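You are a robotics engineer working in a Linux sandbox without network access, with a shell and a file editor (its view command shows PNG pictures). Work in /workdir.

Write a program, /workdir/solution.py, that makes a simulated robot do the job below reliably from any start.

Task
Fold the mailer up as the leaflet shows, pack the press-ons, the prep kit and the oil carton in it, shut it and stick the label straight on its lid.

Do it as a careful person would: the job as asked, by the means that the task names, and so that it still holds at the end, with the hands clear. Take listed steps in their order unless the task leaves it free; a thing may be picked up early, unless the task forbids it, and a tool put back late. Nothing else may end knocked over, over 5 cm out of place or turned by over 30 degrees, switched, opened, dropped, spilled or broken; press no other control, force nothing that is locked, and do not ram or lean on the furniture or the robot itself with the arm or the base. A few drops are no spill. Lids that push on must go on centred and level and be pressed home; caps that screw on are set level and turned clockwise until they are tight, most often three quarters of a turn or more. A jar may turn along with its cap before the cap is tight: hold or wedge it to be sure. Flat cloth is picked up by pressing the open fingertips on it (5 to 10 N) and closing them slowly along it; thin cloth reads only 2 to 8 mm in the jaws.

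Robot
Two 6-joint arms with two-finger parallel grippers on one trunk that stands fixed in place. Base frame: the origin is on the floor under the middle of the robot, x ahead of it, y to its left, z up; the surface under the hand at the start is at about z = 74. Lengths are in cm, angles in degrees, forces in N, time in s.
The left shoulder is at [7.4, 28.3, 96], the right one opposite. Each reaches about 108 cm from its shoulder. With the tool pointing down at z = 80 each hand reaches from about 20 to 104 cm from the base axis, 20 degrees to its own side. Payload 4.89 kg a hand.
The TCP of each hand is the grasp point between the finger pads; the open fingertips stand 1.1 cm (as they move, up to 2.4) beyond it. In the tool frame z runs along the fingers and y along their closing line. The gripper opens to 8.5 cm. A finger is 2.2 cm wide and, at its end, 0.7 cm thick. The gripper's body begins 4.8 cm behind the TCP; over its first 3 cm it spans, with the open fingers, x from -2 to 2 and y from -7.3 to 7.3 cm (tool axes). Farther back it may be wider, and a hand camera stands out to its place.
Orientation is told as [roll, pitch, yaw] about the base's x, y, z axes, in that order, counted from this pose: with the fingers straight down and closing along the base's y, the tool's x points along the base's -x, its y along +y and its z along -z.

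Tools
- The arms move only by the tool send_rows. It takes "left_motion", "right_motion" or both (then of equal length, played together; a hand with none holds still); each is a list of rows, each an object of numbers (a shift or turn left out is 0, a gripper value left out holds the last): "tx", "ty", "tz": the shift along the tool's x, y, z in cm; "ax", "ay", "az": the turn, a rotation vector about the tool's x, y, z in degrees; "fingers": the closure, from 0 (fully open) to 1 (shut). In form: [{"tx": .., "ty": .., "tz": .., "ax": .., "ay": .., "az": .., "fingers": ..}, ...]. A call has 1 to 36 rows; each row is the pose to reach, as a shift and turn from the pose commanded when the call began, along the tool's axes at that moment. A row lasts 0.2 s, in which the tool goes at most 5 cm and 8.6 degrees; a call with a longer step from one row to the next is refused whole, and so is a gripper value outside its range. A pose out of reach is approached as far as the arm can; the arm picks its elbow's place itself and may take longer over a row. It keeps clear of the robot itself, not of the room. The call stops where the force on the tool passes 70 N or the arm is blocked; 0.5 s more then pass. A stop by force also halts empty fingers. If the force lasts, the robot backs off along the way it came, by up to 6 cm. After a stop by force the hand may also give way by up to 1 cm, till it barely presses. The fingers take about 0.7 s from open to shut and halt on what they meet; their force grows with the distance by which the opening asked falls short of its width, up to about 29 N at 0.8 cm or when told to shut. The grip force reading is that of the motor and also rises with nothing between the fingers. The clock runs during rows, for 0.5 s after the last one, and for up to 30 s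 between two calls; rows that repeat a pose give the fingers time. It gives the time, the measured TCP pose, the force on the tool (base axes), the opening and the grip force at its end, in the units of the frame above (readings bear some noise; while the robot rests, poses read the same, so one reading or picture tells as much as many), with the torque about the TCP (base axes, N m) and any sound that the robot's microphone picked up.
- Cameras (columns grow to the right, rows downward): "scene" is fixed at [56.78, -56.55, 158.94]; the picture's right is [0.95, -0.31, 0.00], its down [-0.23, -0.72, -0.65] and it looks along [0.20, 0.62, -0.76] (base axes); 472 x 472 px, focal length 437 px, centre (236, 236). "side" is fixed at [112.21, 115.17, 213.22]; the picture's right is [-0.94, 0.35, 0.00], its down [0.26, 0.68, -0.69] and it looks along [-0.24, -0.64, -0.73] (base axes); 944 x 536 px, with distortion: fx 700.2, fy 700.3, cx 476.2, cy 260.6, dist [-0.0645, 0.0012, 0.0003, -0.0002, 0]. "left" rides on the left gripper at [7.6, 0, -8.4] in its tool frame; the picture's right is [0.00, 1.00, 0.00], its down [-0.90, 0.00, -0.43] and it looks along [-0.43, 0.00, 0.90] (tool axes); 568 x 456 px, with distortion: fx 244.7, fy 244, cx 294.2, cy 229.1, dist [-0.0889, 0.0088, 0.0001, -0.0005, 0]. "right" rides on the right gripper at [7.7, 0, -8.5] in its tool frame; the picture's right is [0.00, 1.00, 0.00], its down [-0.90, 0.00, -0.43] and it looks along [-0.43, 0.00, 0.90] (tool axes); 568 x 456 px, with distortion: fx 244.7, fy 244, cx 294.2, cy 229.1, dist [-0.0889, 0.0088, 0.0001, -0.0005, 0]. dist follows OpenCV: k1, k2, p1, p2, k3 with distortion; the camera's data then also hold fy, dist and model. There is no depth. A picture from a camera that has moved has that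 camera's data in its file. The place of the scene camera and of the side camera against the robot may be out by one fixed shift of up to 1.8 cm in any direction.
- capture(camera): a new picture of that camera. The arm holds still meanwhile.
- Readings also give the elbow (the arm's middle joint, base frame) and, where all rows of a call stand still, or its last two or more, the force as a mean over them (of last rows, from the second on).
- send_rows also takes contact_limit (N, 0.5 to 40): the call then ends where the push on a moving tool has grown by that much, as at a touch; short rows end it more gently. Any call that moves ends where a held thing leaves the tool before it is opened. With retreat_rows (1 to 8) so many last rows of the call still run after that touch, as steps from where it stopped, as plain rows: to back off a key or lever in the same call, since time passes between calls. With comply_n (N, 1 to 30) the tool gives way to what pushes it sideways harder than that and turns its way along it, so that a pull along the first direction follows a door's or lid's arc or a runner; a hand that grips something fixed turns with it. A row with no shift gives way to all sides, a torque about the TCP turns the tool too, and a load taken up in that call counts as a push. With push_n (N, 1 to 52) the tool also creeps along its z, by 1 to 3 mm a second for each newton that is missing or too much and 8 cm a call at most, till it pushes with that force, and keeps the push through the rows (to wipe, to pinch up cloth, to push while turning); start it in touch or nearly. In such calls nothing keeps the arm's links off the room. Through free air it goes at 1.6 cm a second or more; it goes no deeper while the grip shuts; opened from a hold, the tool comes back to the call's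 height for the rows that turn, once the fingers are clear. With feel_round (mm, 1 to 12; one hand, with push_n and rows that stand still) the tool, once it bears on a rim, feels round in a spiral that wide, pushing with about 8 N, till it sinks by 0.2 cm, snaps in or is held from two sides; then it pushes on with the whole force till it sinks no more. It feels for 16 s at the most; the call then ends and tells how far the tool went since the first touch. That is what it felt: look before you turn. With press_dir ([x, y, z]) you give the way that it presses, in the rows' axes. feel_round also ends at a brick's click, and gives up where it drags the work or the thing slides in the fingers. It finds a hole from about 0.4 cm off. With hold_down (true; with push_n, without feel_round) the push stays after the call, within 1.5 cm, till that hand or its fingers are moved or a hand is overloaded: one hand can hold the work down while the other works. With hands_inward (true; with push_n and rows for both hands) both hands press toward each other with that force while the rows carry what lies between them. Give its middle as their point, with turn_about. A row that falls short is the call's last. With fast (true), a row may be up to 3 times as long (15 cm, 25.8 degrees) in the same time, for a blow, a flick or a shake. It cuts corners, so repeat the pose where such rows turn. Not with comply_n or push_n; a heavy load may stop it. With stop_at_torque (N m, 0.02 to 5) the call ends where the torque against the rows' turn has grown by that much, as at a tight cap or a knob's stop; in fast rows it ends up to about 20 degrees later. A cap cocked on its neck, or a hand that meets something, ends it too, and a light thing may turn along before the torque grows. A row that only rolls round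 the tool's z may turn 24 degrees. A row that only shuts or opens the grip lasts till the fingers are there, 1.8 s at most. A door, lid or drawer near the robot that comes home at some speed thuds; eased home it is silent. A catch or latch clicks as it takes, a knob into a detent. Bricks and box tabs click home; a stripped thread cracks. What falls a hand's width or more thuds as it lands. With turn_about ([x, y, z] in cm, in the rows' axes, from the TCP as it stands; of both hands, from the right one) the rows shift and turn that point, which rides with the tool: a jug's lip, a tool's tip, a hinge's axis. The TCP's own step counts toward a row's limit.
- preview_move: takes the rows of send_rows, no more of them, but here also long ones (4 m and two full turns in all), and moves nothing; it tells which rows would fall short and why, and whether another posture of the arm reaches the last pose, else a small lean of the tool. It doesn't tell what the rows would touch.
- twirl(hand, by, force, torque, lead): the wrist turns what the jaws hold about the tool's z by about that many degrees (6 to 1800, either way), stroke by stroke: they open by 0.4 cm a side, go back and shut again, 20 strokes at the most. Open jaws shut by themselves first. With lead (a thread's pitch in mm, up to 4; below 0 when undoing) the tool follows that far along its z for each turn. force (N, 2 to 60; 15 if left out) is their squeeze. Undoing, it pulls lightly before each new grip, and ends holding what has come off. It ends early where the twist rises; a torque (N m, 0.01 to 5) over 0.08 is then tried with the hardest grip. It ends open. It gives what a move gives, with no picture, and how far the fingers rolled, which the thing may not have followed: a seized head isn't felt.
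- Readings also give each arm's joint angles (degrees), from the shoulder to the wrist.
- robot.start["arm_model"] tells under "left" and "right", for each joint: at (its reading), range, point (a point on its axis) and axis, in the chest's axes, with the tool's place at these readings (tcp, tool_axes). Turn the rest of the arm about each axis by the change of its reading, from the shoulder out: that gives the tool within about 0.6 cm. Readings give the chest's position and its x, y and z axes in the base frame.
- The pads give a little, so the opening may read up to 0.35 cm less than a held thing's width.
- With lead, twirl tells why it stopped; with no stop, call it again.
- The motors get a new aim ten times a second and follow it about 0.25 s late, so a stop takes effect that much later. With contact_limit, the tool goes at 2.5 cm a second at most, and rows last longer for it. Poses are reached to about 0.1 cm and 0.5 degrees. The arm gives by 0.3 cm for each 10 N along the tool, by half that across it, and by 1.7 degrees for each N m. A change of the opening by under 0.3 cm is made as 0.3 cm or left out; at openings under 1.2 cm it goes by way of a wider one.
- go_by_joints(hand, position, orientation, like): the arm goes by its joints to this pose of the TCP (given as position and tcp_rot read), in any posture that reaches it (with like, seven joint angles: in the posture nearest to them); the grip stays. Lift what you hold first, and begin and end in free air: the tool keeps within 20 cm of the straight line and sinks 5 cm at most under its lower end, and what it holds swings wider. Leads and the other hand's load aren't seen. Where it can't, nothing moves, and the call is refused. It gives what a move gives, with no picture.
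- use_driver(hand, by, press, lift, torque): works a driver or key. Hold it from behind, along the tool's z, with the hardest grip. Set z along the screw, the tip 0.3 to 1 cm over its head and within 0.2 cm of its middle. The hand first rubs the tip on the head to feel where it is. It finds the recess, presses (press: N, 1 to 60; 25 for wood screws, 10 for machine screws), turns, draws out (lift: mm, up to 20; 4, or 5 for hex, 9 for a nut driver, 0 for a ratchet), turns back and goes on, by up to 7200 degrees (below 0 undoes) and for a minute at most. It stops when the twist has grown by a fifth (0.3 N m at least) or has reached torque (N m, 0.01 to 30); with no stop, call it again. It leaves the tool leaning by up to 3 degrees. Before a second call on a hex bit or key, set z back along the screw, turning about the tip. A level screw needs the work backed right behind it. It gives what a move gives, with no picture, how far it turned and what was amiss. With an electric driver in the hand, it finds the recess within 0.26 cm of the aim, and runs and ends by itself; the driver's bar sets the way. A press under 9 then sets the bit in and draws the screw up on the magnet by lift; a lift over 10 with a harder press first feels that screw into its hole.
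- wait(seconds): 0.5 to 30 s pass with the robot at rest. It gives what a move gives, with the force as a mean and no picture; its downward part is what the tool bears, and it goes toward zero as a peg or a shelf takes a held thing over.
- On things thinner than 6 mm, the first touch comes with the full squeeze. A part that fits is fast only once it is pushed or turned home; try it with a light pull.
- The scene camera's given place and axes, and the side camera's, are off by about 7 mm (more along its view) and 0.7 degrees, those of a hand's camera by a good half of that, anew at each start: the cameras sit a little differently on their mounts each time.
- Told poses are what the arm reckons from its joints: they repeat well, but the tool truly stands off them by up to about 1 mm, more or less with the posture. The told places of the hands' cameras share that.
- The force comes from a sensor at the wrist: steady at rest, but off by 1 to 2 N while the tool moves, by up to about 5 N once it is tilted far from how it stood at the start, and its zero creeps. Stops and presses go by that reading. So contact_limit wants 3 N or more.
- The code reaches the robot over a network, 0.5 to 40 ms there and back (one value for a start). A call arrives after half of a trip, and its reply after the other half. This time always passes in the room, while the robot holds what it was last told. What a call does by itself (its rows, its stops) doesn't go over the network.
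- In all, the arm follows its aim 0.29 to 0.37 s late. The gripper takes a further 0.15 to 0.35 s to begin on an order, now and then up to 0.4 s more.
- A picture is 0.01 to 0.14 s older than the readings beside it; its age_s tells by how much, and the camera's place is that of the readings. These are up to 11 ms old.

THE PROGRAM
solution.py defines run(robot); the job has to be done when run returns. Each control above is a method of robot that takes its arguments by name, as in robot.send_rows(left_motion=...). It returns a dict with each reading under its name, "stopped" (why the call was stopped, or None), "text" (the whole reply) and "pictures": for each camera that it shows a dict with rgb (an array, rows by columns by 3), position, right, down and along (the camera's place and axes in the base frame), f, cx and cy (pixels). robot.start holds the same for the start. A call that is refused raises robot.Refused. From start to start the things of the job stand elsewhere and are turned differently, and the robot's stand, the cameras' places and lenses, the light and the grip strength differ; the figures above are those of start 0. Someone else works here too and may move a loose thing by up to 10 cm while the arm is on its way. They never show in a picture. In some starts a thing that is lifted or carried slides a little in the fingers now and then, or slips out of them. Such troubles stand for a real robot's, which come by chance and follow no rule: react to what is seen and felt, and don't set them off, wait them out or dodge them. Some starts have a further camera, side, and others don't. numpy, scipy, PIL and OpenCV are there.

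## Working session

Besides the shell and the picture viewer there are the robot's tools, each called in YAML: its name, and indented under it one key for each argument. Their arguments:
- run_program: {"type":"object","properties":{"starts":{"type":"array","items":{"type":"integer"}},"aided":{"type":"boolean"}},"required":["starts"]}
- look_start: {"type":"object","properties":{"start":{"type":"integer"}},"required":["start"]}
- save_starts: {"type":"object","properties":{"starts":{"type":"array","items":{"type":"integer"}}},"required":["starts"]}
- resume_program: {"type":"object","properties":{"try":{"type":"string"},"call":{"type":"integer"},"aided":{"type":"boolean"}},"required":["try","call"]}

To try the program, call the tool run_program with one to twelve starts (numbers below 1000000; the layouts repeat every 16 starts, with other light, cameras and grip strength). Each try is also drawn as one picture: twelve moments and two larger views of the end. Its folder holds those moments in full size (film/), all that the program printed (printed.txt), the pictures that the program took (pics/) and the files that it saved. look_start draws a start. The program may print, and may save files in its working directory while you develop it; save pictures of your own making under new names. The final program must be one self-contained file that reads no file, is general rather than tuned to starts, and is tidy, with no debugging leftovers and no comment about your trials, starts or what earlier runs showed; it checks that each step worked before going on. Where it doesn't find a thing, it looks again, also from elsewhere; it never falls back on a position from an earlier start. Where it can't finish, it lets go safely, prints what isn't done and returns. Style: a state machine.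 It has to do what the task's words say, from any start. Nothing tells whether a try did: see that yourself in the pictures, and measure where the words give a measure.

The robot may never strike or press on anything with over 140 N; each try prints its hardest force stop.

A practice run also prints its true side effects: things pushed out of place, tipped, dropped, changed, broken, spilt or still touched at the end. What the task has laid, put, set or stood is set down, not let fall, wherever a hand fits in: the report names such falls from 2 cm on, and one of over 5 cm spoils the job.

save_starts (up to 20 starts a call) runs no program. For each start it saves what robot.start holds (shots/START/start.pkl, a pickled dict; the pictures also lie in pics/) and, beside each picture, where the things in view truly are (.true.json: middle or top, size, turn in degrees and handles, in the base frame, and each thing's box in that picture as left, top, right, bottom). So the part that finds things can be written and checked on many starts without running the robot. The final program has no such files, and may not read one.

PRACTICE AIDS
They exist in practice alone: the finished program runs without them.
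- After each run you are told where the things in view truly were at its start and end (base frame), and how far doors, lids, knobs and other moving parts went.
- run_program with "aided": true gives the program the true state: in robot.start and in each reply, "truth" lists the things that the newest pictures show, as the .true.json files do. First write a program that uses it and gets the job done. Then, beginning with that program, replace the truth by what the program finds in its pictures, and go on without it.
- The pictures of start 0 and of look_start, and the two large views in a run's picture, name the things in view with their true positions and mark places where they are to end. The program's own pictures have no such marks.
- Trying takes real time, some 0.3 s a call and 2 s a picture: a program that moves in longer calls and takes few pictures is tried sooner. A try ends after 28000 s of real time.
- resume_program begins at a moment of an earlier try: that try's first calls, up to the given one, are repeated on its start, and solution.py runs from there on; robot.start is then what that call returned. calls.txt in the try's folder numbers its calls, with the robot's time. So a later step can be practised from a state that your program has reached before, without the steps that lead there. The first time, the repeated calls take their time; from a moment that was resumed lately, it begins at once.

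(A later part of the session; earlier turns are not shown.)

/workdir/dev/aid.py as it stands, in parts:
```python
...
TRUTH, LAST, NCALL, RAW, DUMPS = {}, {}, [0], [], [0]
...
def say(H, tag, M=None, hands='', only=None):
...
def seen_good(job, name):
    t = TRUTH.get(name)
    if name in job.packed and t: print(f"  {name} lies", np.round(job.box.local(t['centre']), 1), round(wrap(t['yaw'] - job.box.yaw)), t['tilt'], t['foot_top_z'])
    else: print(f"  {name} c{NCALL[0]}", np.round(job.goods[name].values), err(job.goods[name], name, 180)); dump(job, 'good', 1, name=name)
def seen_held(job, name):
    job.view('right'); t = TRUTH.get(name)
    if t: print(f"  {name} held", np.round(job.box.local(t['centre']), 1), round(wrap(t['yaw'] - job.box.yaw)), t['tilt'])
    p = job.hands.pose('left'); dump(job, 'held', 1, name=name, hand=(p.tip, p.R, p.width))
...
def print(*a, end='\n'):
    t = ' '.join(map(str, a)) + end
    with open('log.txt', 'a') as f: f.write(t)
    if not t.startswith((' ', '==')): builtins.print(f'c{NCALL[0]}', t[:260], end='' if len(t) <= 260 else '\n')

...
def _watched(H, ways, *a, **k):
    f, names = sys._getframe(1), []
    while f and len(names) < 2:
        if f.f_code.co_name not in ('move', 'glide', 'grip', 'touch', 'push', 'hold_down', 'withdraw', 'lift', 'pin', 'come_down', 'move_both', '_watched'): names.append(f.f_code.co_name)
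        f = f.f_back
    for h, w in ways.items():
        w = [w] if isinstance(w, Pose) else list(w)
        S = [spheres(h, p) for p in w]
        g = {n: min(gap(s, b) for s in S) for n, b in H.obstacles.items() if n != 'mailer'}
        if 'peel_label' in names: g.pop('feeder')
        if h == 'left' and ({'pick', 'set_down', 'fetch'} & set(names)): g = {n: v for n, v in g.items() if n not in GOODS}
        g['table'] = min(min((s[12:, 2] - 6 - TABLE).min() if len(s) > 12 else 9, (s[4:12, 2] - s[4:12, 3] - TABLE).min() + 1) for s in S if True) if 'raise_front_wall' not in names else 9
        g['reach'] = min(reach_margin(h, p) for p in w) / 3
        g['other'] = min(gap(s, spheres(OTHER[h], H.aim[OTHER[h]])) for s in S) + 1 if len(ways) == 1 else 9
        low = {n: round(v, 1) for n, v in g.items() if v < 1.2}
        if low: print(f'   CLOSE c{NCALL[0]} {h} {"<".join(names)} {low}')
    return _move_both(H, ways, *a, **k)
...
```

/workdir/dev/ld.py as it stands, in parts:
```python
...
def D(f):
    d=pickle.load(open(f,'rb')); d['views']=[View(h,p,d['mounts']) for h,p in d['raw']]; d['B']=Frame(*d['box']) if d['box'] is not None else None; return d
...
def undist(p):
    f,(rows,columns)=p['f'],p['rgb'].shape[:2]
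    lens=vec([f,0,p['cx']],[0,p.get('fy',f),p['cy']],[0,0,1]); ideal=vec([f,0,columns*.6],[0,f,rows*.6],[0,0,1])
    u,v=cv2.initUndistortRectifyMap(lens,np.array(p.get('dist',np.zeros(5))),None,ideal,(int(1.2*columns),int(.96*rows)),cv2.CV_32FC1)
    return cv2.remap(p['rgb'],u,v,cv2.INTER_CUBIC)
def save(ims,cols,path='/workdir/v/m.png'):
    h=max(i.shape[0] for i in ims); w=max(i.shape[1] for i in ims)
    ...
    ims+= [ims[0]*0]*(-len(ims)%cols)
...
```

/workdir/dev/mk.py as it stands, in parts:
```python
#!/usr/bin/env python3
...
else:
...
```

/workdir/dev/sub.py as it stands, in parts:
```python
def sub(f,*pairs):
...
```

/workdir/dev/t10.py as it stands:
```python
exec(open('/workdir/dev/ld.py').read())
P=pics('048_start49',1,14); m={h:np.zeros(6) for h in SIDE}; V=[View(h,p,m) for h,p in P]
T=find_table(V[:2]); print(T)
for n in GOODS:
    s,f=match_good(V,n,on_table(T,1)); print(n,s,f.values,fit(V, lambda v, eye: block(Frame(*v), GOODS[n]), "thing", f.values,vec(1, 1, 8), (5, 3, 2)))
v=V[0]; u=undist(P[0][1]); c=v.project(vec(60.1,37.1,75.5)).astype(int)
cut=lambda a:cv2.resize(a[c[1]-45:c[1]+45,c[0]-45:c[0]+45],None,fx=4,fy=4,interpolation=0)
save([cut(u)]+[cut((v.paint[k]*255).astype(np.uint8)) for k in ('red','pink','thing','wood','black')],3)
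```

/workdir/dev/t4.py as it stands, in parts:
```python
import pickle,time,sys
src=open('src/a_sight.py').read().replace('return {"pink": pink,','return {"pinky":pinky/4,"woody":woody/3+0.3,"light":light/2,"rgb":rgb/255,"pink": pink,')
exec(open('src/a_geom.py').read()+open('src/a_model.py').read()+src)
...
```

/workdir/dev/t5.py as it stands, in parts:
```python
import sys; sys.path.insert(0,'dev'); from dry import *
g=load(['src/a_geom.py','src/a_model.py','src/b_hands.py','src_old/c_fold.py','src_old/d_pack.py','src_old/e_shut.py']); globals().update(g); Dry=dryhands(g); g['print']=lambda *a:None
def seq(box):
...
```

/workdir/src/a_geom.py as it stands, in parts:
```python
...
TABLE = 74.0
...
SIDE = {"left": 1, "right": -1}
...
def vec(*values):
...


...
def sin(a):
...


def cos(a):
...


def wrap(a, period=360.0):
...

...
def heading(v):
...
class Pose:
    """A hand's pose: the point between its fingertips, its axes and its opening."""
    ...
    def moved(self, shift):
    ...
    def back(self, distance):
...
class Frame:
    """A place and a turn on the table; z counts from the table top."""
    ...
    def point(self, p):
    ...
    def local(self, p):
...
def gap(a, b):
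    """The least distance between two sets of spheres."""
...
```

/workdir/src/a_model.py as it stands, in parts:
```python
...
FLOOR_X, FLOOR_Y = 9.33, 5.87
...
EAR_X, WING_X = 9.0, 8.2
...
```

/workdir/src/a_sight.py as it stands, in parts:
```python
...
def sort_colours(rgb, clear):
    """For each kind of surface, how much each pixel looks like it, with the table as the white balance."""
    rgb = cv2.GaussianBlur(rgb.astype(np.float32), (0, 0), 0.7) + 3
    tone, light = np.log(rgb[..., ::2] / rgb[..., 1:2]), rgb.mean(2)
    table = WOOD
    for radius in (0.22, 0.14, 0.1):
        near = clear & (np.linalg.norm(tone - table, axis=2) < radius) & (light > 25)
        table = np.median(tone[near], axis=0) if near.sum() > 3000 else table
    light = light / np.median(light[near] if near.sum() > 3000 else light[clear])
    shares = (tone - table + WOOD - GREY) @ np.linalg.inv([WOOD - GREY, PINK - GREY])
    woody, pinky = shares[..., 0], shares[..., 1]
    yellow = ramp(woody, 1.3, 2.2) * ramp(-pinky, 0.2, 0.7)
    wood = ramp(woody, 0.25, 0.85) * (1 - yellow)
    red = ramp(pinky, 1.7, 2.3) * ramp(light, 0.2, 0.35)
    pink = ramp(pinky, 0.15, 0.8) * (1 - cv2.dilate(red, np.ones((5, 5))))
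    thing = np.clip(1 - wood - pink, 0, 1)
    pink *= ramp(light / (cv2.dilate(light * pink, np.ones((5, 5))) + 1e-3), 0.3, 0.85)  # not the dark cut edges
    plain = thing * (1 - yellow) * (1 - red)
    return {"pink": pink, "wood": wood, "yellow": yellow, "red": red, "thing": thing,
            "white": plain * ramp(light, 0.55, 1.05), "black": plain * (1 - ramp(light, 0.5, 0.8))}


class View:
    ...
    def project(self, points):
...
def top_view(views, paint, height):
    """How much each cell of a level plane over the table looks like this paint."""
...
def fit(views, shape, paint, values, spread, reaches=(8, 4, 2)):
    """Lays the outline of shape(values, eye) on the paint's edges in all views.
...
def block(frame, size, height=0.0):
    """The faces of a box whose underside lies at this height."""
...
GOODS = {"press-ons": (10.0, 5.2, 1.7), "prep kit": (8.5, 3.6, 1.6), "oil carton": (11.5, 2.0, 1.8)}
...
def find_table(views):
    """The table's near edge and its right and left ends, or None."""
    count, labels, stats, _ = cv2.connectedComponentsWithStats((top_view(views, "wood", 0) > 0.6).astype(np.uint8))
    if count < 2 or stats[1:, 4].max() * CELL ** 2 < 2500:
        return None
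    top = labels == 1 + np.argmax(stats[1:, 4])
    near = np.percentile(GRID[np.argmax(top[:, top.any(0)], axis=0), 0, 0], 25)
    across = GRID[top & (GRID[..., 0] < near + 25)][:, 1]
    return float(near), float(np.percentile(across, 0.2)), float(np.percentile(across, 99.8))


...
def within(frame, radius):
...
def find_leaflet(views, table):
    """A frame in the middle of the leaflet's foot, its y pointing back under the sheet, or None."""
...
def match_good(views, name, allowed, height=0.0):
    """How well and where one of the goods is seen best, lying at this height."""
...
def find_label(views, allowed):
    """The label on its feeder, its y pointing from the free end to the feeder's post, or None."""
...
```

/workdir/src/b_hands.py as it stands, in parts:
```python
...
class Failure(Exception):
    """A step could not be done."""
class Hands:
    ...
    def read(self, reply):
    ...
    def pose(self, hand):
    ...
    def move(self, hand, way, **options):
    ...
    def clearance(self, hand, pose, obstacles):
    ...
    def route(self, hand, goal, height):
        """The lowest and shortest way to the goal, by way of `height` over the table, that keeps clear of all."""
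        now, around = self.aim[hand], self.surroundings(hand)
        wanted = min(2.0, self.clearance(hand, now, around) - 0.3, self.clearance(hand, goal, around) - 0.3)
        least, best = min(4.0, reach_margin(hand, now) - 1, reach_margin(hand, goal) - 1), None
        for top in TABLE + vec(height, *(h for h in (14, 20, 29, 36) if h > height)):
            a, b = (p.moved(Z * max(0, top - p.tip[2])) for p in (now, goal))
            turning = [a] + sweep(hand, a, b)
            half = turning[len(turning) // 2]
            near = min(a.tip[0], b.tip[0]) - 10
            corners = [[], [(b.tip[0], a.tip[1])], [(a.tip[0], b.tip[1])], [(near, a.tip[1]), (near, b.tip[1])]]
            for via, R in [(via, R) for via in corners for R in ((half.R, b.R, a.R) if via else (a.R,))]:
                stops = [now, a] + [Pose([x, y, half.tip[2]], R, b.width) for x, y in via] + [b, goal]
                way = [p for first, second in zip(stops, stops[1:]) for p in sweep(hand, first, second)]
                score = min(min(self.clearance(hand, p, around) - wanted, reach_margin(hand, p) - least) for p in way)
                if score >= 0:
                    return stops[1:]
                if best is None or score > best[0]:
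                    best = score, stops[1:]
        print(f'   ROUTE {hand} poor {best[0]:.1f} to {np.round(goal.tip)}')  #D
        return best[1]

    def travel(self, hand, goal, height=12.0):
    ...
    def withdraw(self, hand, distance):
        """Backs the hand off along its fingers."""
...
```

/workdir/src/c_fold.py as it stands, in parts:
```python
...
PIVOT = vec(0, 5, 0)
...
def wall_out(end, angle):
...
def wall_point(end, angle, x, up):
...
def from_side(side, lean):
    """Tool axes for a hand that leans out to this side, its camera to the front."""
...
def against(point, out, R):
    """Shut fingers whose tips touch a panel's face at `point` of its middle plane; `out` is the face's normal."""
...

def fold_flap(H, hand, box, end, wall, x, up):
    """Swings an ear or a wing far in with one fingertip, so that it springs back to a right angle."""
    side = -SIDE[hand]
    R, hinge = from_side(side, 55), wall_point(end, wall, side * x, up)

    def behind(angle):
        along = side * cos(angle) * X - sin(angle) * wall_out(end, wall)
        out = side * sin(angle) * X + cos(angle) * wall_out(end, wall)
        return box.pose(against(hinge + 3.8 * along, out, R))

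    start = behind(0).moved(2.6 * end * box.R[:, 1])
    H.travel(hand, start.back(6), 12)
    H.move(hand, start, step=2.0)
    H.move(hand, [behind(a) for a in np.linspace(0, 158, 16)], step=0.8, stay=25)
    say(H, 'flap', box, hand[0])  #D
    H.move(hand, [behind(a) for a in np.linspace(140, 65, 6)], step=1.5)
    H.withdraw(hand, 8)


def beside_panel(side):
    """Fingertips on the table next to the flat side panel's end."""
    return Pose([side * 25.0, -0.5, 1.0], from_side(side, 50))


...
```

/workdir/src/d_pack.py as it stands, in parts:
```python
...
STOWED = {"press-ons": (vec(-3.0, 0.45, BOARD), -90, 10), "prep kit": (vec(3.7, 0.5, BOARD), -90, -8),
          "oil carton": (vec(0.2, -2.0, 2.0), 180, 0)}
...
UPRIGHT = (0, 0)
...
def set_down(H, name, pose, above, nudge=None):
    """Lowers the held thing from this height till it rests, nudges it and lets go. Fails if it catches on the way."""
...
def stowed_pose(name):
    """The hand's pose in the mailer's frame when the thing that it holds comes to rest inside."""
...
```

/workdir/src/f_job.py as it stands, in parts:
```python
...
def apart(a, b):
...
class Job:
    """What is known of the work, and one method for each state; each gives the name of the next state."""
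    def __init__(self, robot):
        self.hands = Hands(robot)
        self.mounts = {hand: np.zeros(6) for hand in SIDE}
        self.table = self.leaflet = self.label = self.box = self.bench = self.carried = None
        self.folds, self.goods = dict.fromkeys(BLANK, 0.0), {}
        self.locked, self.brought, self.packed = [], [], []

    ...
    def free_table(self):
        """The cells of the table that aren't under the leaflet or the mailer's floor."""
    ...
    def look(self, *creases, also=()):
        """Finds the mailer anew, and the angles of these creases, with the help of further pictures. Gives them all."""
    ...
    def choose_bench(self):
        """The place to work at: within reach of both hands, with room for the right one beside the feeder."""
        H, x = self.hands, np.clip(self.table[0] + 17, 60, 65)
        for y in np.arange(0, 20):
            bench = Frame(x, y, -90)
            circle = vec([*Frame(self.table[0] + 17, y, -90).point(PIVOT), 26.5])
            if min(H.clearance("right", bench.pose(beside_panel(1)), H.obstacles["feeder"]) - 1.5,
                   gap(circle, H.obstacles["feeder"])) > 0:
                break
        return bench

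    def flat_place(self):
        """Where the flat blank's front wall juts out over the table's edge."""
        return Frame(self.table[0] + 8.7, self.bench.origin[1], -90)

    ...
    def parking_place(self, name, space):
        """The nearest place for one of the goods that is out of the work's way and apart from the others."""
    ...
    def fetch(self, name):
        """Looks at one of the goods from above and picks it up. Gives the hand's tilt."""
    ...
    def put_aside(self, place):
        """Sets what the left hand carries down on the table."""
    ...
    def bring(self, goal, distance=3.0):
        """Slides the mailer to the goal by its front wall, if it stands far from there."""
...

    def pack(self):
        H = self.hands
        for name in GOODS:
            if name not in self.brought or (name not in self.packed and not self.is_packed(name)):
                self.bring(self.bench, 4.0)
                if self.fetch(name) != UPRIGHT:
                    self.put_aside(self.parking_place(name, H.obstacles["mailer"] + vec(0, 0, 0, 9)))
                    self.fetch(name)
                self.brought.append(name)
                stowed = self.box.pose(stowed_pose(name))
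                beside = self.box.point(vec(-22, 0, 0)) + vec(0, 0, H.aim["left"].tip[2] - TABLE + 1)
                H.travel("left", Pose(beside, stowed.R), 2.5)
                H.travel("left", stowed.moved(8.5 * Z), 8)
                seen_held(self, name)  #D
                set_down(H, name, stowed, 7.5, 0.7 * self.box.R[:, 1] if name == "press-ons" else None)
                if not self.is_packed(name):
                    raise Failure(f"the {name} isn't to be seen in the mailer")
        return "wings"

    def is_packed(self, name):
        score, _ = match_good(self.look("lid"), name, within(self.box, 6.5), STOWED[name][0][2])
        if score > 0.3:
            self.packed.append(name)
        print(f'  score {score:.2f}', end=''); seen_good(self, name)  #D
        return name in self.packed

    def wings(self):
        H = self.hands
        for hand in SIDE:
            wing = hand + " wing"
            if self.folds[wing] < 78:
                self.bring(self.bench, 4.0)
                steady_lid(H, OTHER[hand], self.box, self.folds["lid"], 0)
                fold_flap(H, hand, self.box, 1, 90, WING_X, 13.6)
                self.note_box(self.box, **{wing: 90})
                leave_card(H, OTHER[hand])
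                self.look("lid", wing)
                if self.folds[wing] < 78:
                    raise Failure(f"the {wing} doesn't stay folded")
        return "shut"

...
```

```bash
cd /workdir; cat > dev/t11.py <<'E'
exec(open('/workdir/dev/ld.py').read())
ims=[]
for run in sorted(glob.glob('runs/04[78]*')):
    L=open(run+'/log.txt').read().splitlines()
    for i,l in enumerate(L):
        if l.startswith('  score'):
            c=int(L[i-1].split()[1][1:]); d=D(f'{run}/look{c:03d}.pkl'); out=f'{run[5:]} {l[13:24]}'
            for n in GOODS:
                s,f=match_good(d['views'],n,within(d['B'],6.5),STOWED[n][0][2]); out+=f' | {s:.2f} {np.round(d["B"].local(f.origin)[:2],1)} {wrap(f.yaw-d["B"].yaw,180):.0f}'
            print(out)
            if 'oil' in l and len(ims)<12:
                for v,(h,p) in zip(d['views'],d['raw']):
                    c=v.project(d['B'].origin).astype(int); ims.append(cv2.resize(undist(p)[c[1]-70:c[1]+70,c[0]-90:c[0]+90],None,fx=2.3,fy=2.3))
save(ims,4)
E
python dev/t11.py
```

```text
047_start39  press-ons  | 0.58 [-3.   0.7] 90 | 0.32 [-3.   0.2] 90 | 0.09 [-3.  -0.8] -84
047_start39  prep kit l | 0.57 [-3.   0.7] 90 | 0.77 [3.5 0.1] 90 | 0.09 [-3.  -0.8] 90
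047_start39  oil carton | 0.41 [-3.   0.7] -84 | 0.62 [3.5 0.6] 84 | 0.47 [-0.  -1.9] -6
047_start42  press-ons  | 0.59 [-2.8  0.8] 86 | 0.31 [-2.7  0.3] 80 | 0.09 [-2.7 -0.7] -82
047_start42  prep kit l | 0.58 [-2.7  0.8] -88 | 0.76 [3.3 0.5] 80 | 0.10 [-0.3  3.4] -4
047_start42  oil carton | 0.46 [-2.7  0.8] -88 | 0.59 [3.3 0.5] 86 | 0.59 [ 0.4 -2.6] 2
047_start44  press-ons  | 0.56 [-3.   1.1] -89 | 0.26 [-2.5  0.6] 85 | 0.09 [-3.  -0.9] 85
047_start44  prep kit l | 0.58 [-3.1  1. ] -89 | 0.74 [3.4 0.1] -89 | 0.10 [-0.1  3.1] -5
047_start44  oil carton | 0.42 [-3.1  1. ] -89 | 0.58 [3.  0.6] 73 | 0.55 [ 0.5 -2.5] 1
047_start46  press-ons  | 0.55 [-3.1  1. ] -90 | 0.21 [-3.1  0. ] -90 | 0.09 [-3.1 -1. ] -84
047_start46  prep kit l | 0.51 [-3.1  1. ] -90 | 0.76 [ 3.4 -0. ] -90 | 0.09 [-3.1 -1. ] -90
047_start46  oil carton | 0.41 [-3.1  1. ] -90 | 0.57 [3.4 0.5] 84 | 0.51 [ 0.4 -2.5] 0
048_start48  press-ons  | 0.56 [-2.9  0.7] 86 | 0.29 [-2.3  0.2] -88 | 0.09 [-2.8 -0.8] -88
048_start48  prep kit l | 0.57 [-2.8  0.6] 86 | 0.30 [-2.3  0.7] 86 | 0.09 [-2.8 -0.9] 86
048_start48  oil carton | 0.42 [-2.8  0.7] 86 | 0.23 [-2.3  0.2] -88 | 0.54 [ 0.8 -2.2] 2
048_start50  press-ons  | 0.59 [-2.7  0.5] 89 | 0.38 [-2.7  0. ] -85 | 0.10 [-3.1 -1. ] 89
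048_start50  prep kit l | 0.60 [-2.8  0.7] 89 | 0.75 [3.2 0.7] 83 | 0.09 [-3.1 -0.9] 89
048_start50  oil carton | 0.43 [-2.8  0.6] 89 | 0.59 [3.3 0.7] 83 | 0.48 [ 0.  -2.1] -7
048_start51  press-ons  | 0.56 [-2.6  0.6] 84 | 0.30 [-2.6  0.6] -90 | 0.08 [-3.1 -0.9] 84
048_start51  prep kit l | 0.55 [-3.1  1.1] -90 | 0.75 [3.4 0.1] -90 | 0.09 [0.4 3.1] -6
048_start51  oil carton | 0.42 [-2.6  0.5] -84 | 0.58 [3.4 0.6] 84 | 0.52 [-0.1 -1.9] 6
048_start52  press-ons  | 0.59 [-2.8  0.7] 86 | 0.33 [-2.3  0.2] -88 | 0.09 [-2.8 -0.8] 86
048_start52  prep kit l | 0.56 [-2.8  0.7] 86 | 0.73 [3.7 0.5] 86 | 0.10 [0.1 3.3] -4
048_start52  oil carton | 0.42 [-2.9  0.7] 86 | 0.55 [3.2 0.4] 74 | 0.57 [ 0.3 -2.7] 2
048_start53  press-ons  | 0.58 [-2.5  0.8] 89 | 0.34 [-2.5  0.3] 89 | 0.09 [-2.5 -0.7] -85
048_start53  prep kit l | 0.56 [-2.4  0.8] 89 | 0.72 [3.6 0.2] 89 | 0.10 [0.6 3.3] -1
048_start53  oil carton | 0.46 [-2.4  0.8] 89 | 0.56 [3.6 0.7] 83 | 0.48 [-0.  -2.3] 11
```

View /workdir/v/m.png

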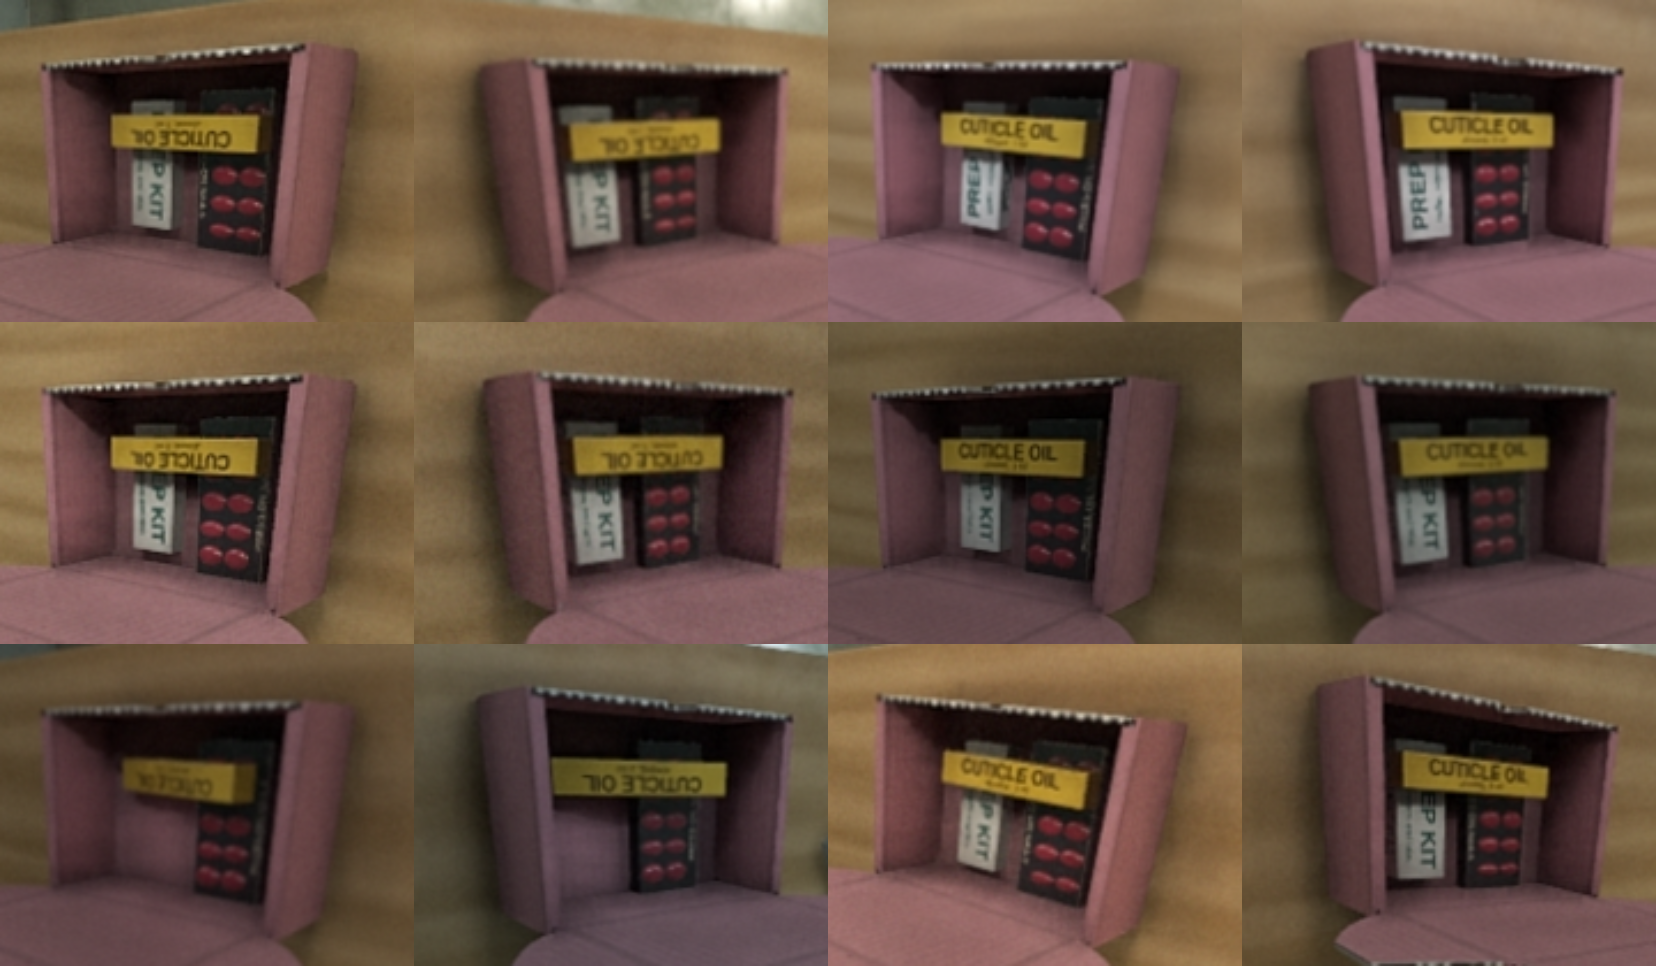

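```bash
cd /workdir; python - <<'E'
exec(open('dev/sub.py').read())
sub('a_sight.py',('''    count, labels, stats, _ = cv2.connectedComponentsWithStats((top_view(views, "wood", 0) > 0.6).astype(np.uint8))
''','''    wood, pink = top_view(views, "wood", 0), top_view(views, "pink", 0)
    count, labels, stats, _ = cv2.connectedComponentsWithStats((wood + pink > 0.6).astype(np.uint8))
'''),('''    top = labels == 1 + np.argmax(stats[1:, 4])
''','''    top = (labels == 1 + np.argmax(stats[1:, 4])) & (wood > 0.6)
'''),('cv2.dilate(red, np.ones((5, 5)))','cv2.dilate(red, np.ones((7, 7)))'))
sub('b_hands.py',('''        for top in TABLE + vec(height, *(h for h in (14, 20, 29, 36) if h > height)):''',
'''        for top in TABLE + vec(*sorted({height, 14, 20, 29, 36}, key=lambda h: (h < height, abs(h - height)))):'''))
sub('c_fold.py',('def fold_flap(','def beside_panel','''def behind_flap(side, end, wall, x, up, angle):
    """A fingertip behind a flap that is folded by `angle` and hinged `x` out and `up` on a wall folded by `wall`."""
    along = side * cos(angle) * X - sin(angle) * wall_out(end, wall)
    out = side * sin(angle) * X + cos(angle) * wall_out(end, wall)
    return against(wall_point(end, wall, side * x, up) + 3.8 * along, out, from_side(side, 55))


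def fold_flap(H, hand, box, end, wall, x, up):
    """Swings an ear or a wing far in with one fingertip, so that it springs back to a right angle."""
    def behind(angles):
        return [box.pose(behind_flap(-SIDE[hand], end, wall, x, up, angle)) for angle in angles]

    start = behind([0])[0].moved(2.6 * end * box.R[:, 1])
    H.travel(hand, start.back(6), 12)
    H.move(hand, start, step=2.0)
    H.move(hand, behind(np.linspace(0, 158, 16)), step=0.8, stay=25)
    say(H, 'flap', box, hand[0])  #D
    H.move(hand, behind(np.linspace(140, 65, 6)), step=1.5)
    H.withdraw(hand, 8)


'''))
sub('f_job.py',('''        H, x = self.hands, np.clip''','''    def flat_place''','''        H, x, feeder = self.hands, np.clip(self.table[0] + 17, 60, 65), self.hands.obstacles["feeder"]
        poses = [behind_flap(1, end, 90, EAR_X, 2.0, 0).moved(5 * end * Y).back(6) for end in (-1, 1)] + [beside_panel(1)]
        for y in np.arange(0, 20):
            bench = Frame(x, y, -90)
            circle = vec([*Frame(self.table[0] + 17, y, -90).point(PIVOT), 26.5])
            if gap(circle, feeder) > 0 and min(H.clearance("right", bench.pose(pose), feeder) for pose in poses) > 2:
                break
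        return bench

'''),
('self.locked, self.brought, self.packed = [], [], []','self.locked, self.packed = [], []'),
('''    def pack(self):''','''    def wings(self):''','''    def pack(self):
        for name in GOODS:
            if name not in self.packed and not self.is_packed(name):
                self.stow(name)
                if not self.is_packed(name):
                    raise Failure(f"the {name} isn't to be seen in the mailer")
        return "wings"

    def stow(self, name):
        H = self.hands
        self.bring(self.bench, 4.0)
        if self.fetch(name) != UPRIGHT:
            self.put_aside(self.parking_place(name, H.obstacles["mailer"] + vec(0, 0, 0, 9)))
            self.fetch(name)
        stowed = self.box.pose(stowed_pose(name))
        beside = self.box.point(vec(-22, 0, 0)) + vec(0, 0, H.aim["left"].tip[2] - TABLE + 1)
        H.travel("left", Pose(beside, stowed.R), 2.5)
        H.travel("left", stowed.moved(8.5 * Z), 8)
        seen_held(self, name)  #D
        set_down(H, name, stowed, 7.5, 0.7 * self.box.R[:, 1] if name == "press-ons" else None)
        self.goods[name] = Frame(*stowed.tip[:2], heading(stowed.R[:, 0]))

    def is_packed(self, name):
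        """Tells whether one of the goods is seen inside the mailer, about where the hand last had it."""
        if apart(self.goods[name], self.box) > FLOOR_X:
            return False
        views = self.look("lid")
        score, _ = match_good(views, name, within(self.box, 6.5) & within(self.goods[name], 3.5), STOWED[name][0][2])
        if score > 0.35:
            self.packed.append(name)
        print(f'  score {score:.2f}', end=''); seen_good(self, name)  #D
        return name in self.packed

'''))
E
cat > dev/reg.py <<'E'
exec(open('/workdir/dev/ld.py').read())
pat=sys.argv[1] if len(sys.argv)>1 else '04[78]*'
def sc(views,n,allowed):
    s,f=match_good(views,n,allowed); v,q=fit(views, lambda v, eye: block(Frame(*v), GOODS[n]), "thing", f.values,vec(1, 1, 8), (5, 3, 2)); return s,q,Frame(*v)
for run in sorted(glob.glob('runs/'+pat)):
    out=run[5:]
    for f in glob.glob(run+'/all*.pkl'):
        d=D(f); V=d['views'][:6]; T=find_table(V[:2]); job=Job.__new__(Job); job.table=T; job.box=d['B']; job.leaflet=find_leaflet(V,T); out+=f' T{np.round(T)} leaf{LAST["quality"]:.2f}'
        L=find_label(V,job.free_table()); al=job.free_table()&~within(L,9)
        for n in GOODS: s,q,F=sc(V,n,al); out+=f' {s:.2f}/{q:.2f}'
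    out+=' close'
    for f in sorted(glob.glob(run+'/good*.pkl')):
        d=D(f); n=d['name']; t=d['truth'].get(n)
        if not t: continue
        G=Frame(*t['centre'][:2],t['yaw']); s,q,F=sc(d['views'],n,within(G,14)); out+=f' {n[:3]}{s:.2f}/{q:.2f}'+(f'!{apart(F,G):.1f}' if apart(F,G)>.3 else '')
    print(out)
E
python dev/reg.py; python dev/t10.py
```

```text
047_start39 T[ 56. -74.  54.] leaf0.86 0.63/0.56 0.84/0.88 0.69/0.93 close pre0.76/0.86 pre0.90/0.89 oil0.78/0.83 pre0.75/0.83 pre0.91/0.82 oil0.75/0.63
047_start42 T[ 41. -70.  60.] leaf0.73 0.75/0.64 0.85/0.82 0.73/0.82 close pre0.77/0.83 pre0.88/0.76 oil0.81/0.72 pre0.82/0.81 pre0.88/0.52 oil0.79/0.82
047_start44 T[ 36. -64.  64.] leaf0.77 0.74/0.78 0.88/0.83 0.69/0.83 close oil0.79/0.69 pre0.85/0.82 pre0.77/0.92 pre0.84/0.91 pre0.79/0.95 pre0.85/0.82 oil0.79/0.80
047_start46 T[ 36. -64.  64.] leaf0.79 0.72/0.90 0.84/0.75 0.71/0.84 close pre0.85/0.86 oil0.88/0.59 pre0.77/0.81 pre0.80/0.85 pre0.87/0.84 oil0.84/0.70
048_start48 T[ 56. -64.  65.] leaf0.91 0.70/0.76 0.84/0.94 0.76/0.90 close pre0.75/0.65 oil0.86/0.82 pre0.89/0.92 pre0.76/0.69 pre0.92/0.57 oil0.83/0.82
048_start49 close
048_start50 T[ 56. -69.  60.] leaf0.87 0.72/0.57 0.88/0.85 0.78/0.92 close pre0.75/0.83 pre0.91/0.85 pre0.74/0.80 pre0.92/0.89 oil0.79/0.84
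048_start51 T[ 36. -70.  60.] leaf0.81 0.71/0.71 0.88/0.96 0.73/0.92 close oil0.81/0.78 pre0.75/0.82 pre0.89/0.84 pre0.73/0.84 pre0.91/0.90 oil0.81/0.82
048_start52 T[ 46. -70.  60.] leaf0.77 0.73/0.65 0.84/0.81 0.68/0.66 close oil0.75/0.74 pre0.71/0.88 pre0.79/0.83 pre0.73/0.78 pre0.77/0.83 oil0.76/0.67
048_start53 T[ 36. -64.  64.] leaf0.82 0.73/0.71 0.90/0.89 0.66/0.95 close oil0.76/0.76 pre0.76/0.77 pre0.79/0.83 pre0.89/0.87 oil0.80/0.78
(46.0, -64.5, 65.0)
press-ons 0.6941041350364685 [60. 37. 54.] (array([59.53, 36.84, 45.88]), 0.8362068965517241)
prep kit 0.8754855394363403 [90.  28.5 42. ] (array([90.6 , 29.2 , 38.81]), 0.8022598870056498)
oil carton 0.7123304605484009 [76. 32.  0.] (array([76.84, 32.14,  1.47]), 0.7248322147651006)
```

```bash
cd /workdir; sed -i "s/low = {n: round(v, 1) for n, v in g.items() if v < 1.2}/low = {n: round(float(v), 1) for n, v in g.items() if v < (0.5 if n == 'table' else 1.0)}/" dev/aid.py; python dev/mk.py strict=0
```

```text
(no output)
```

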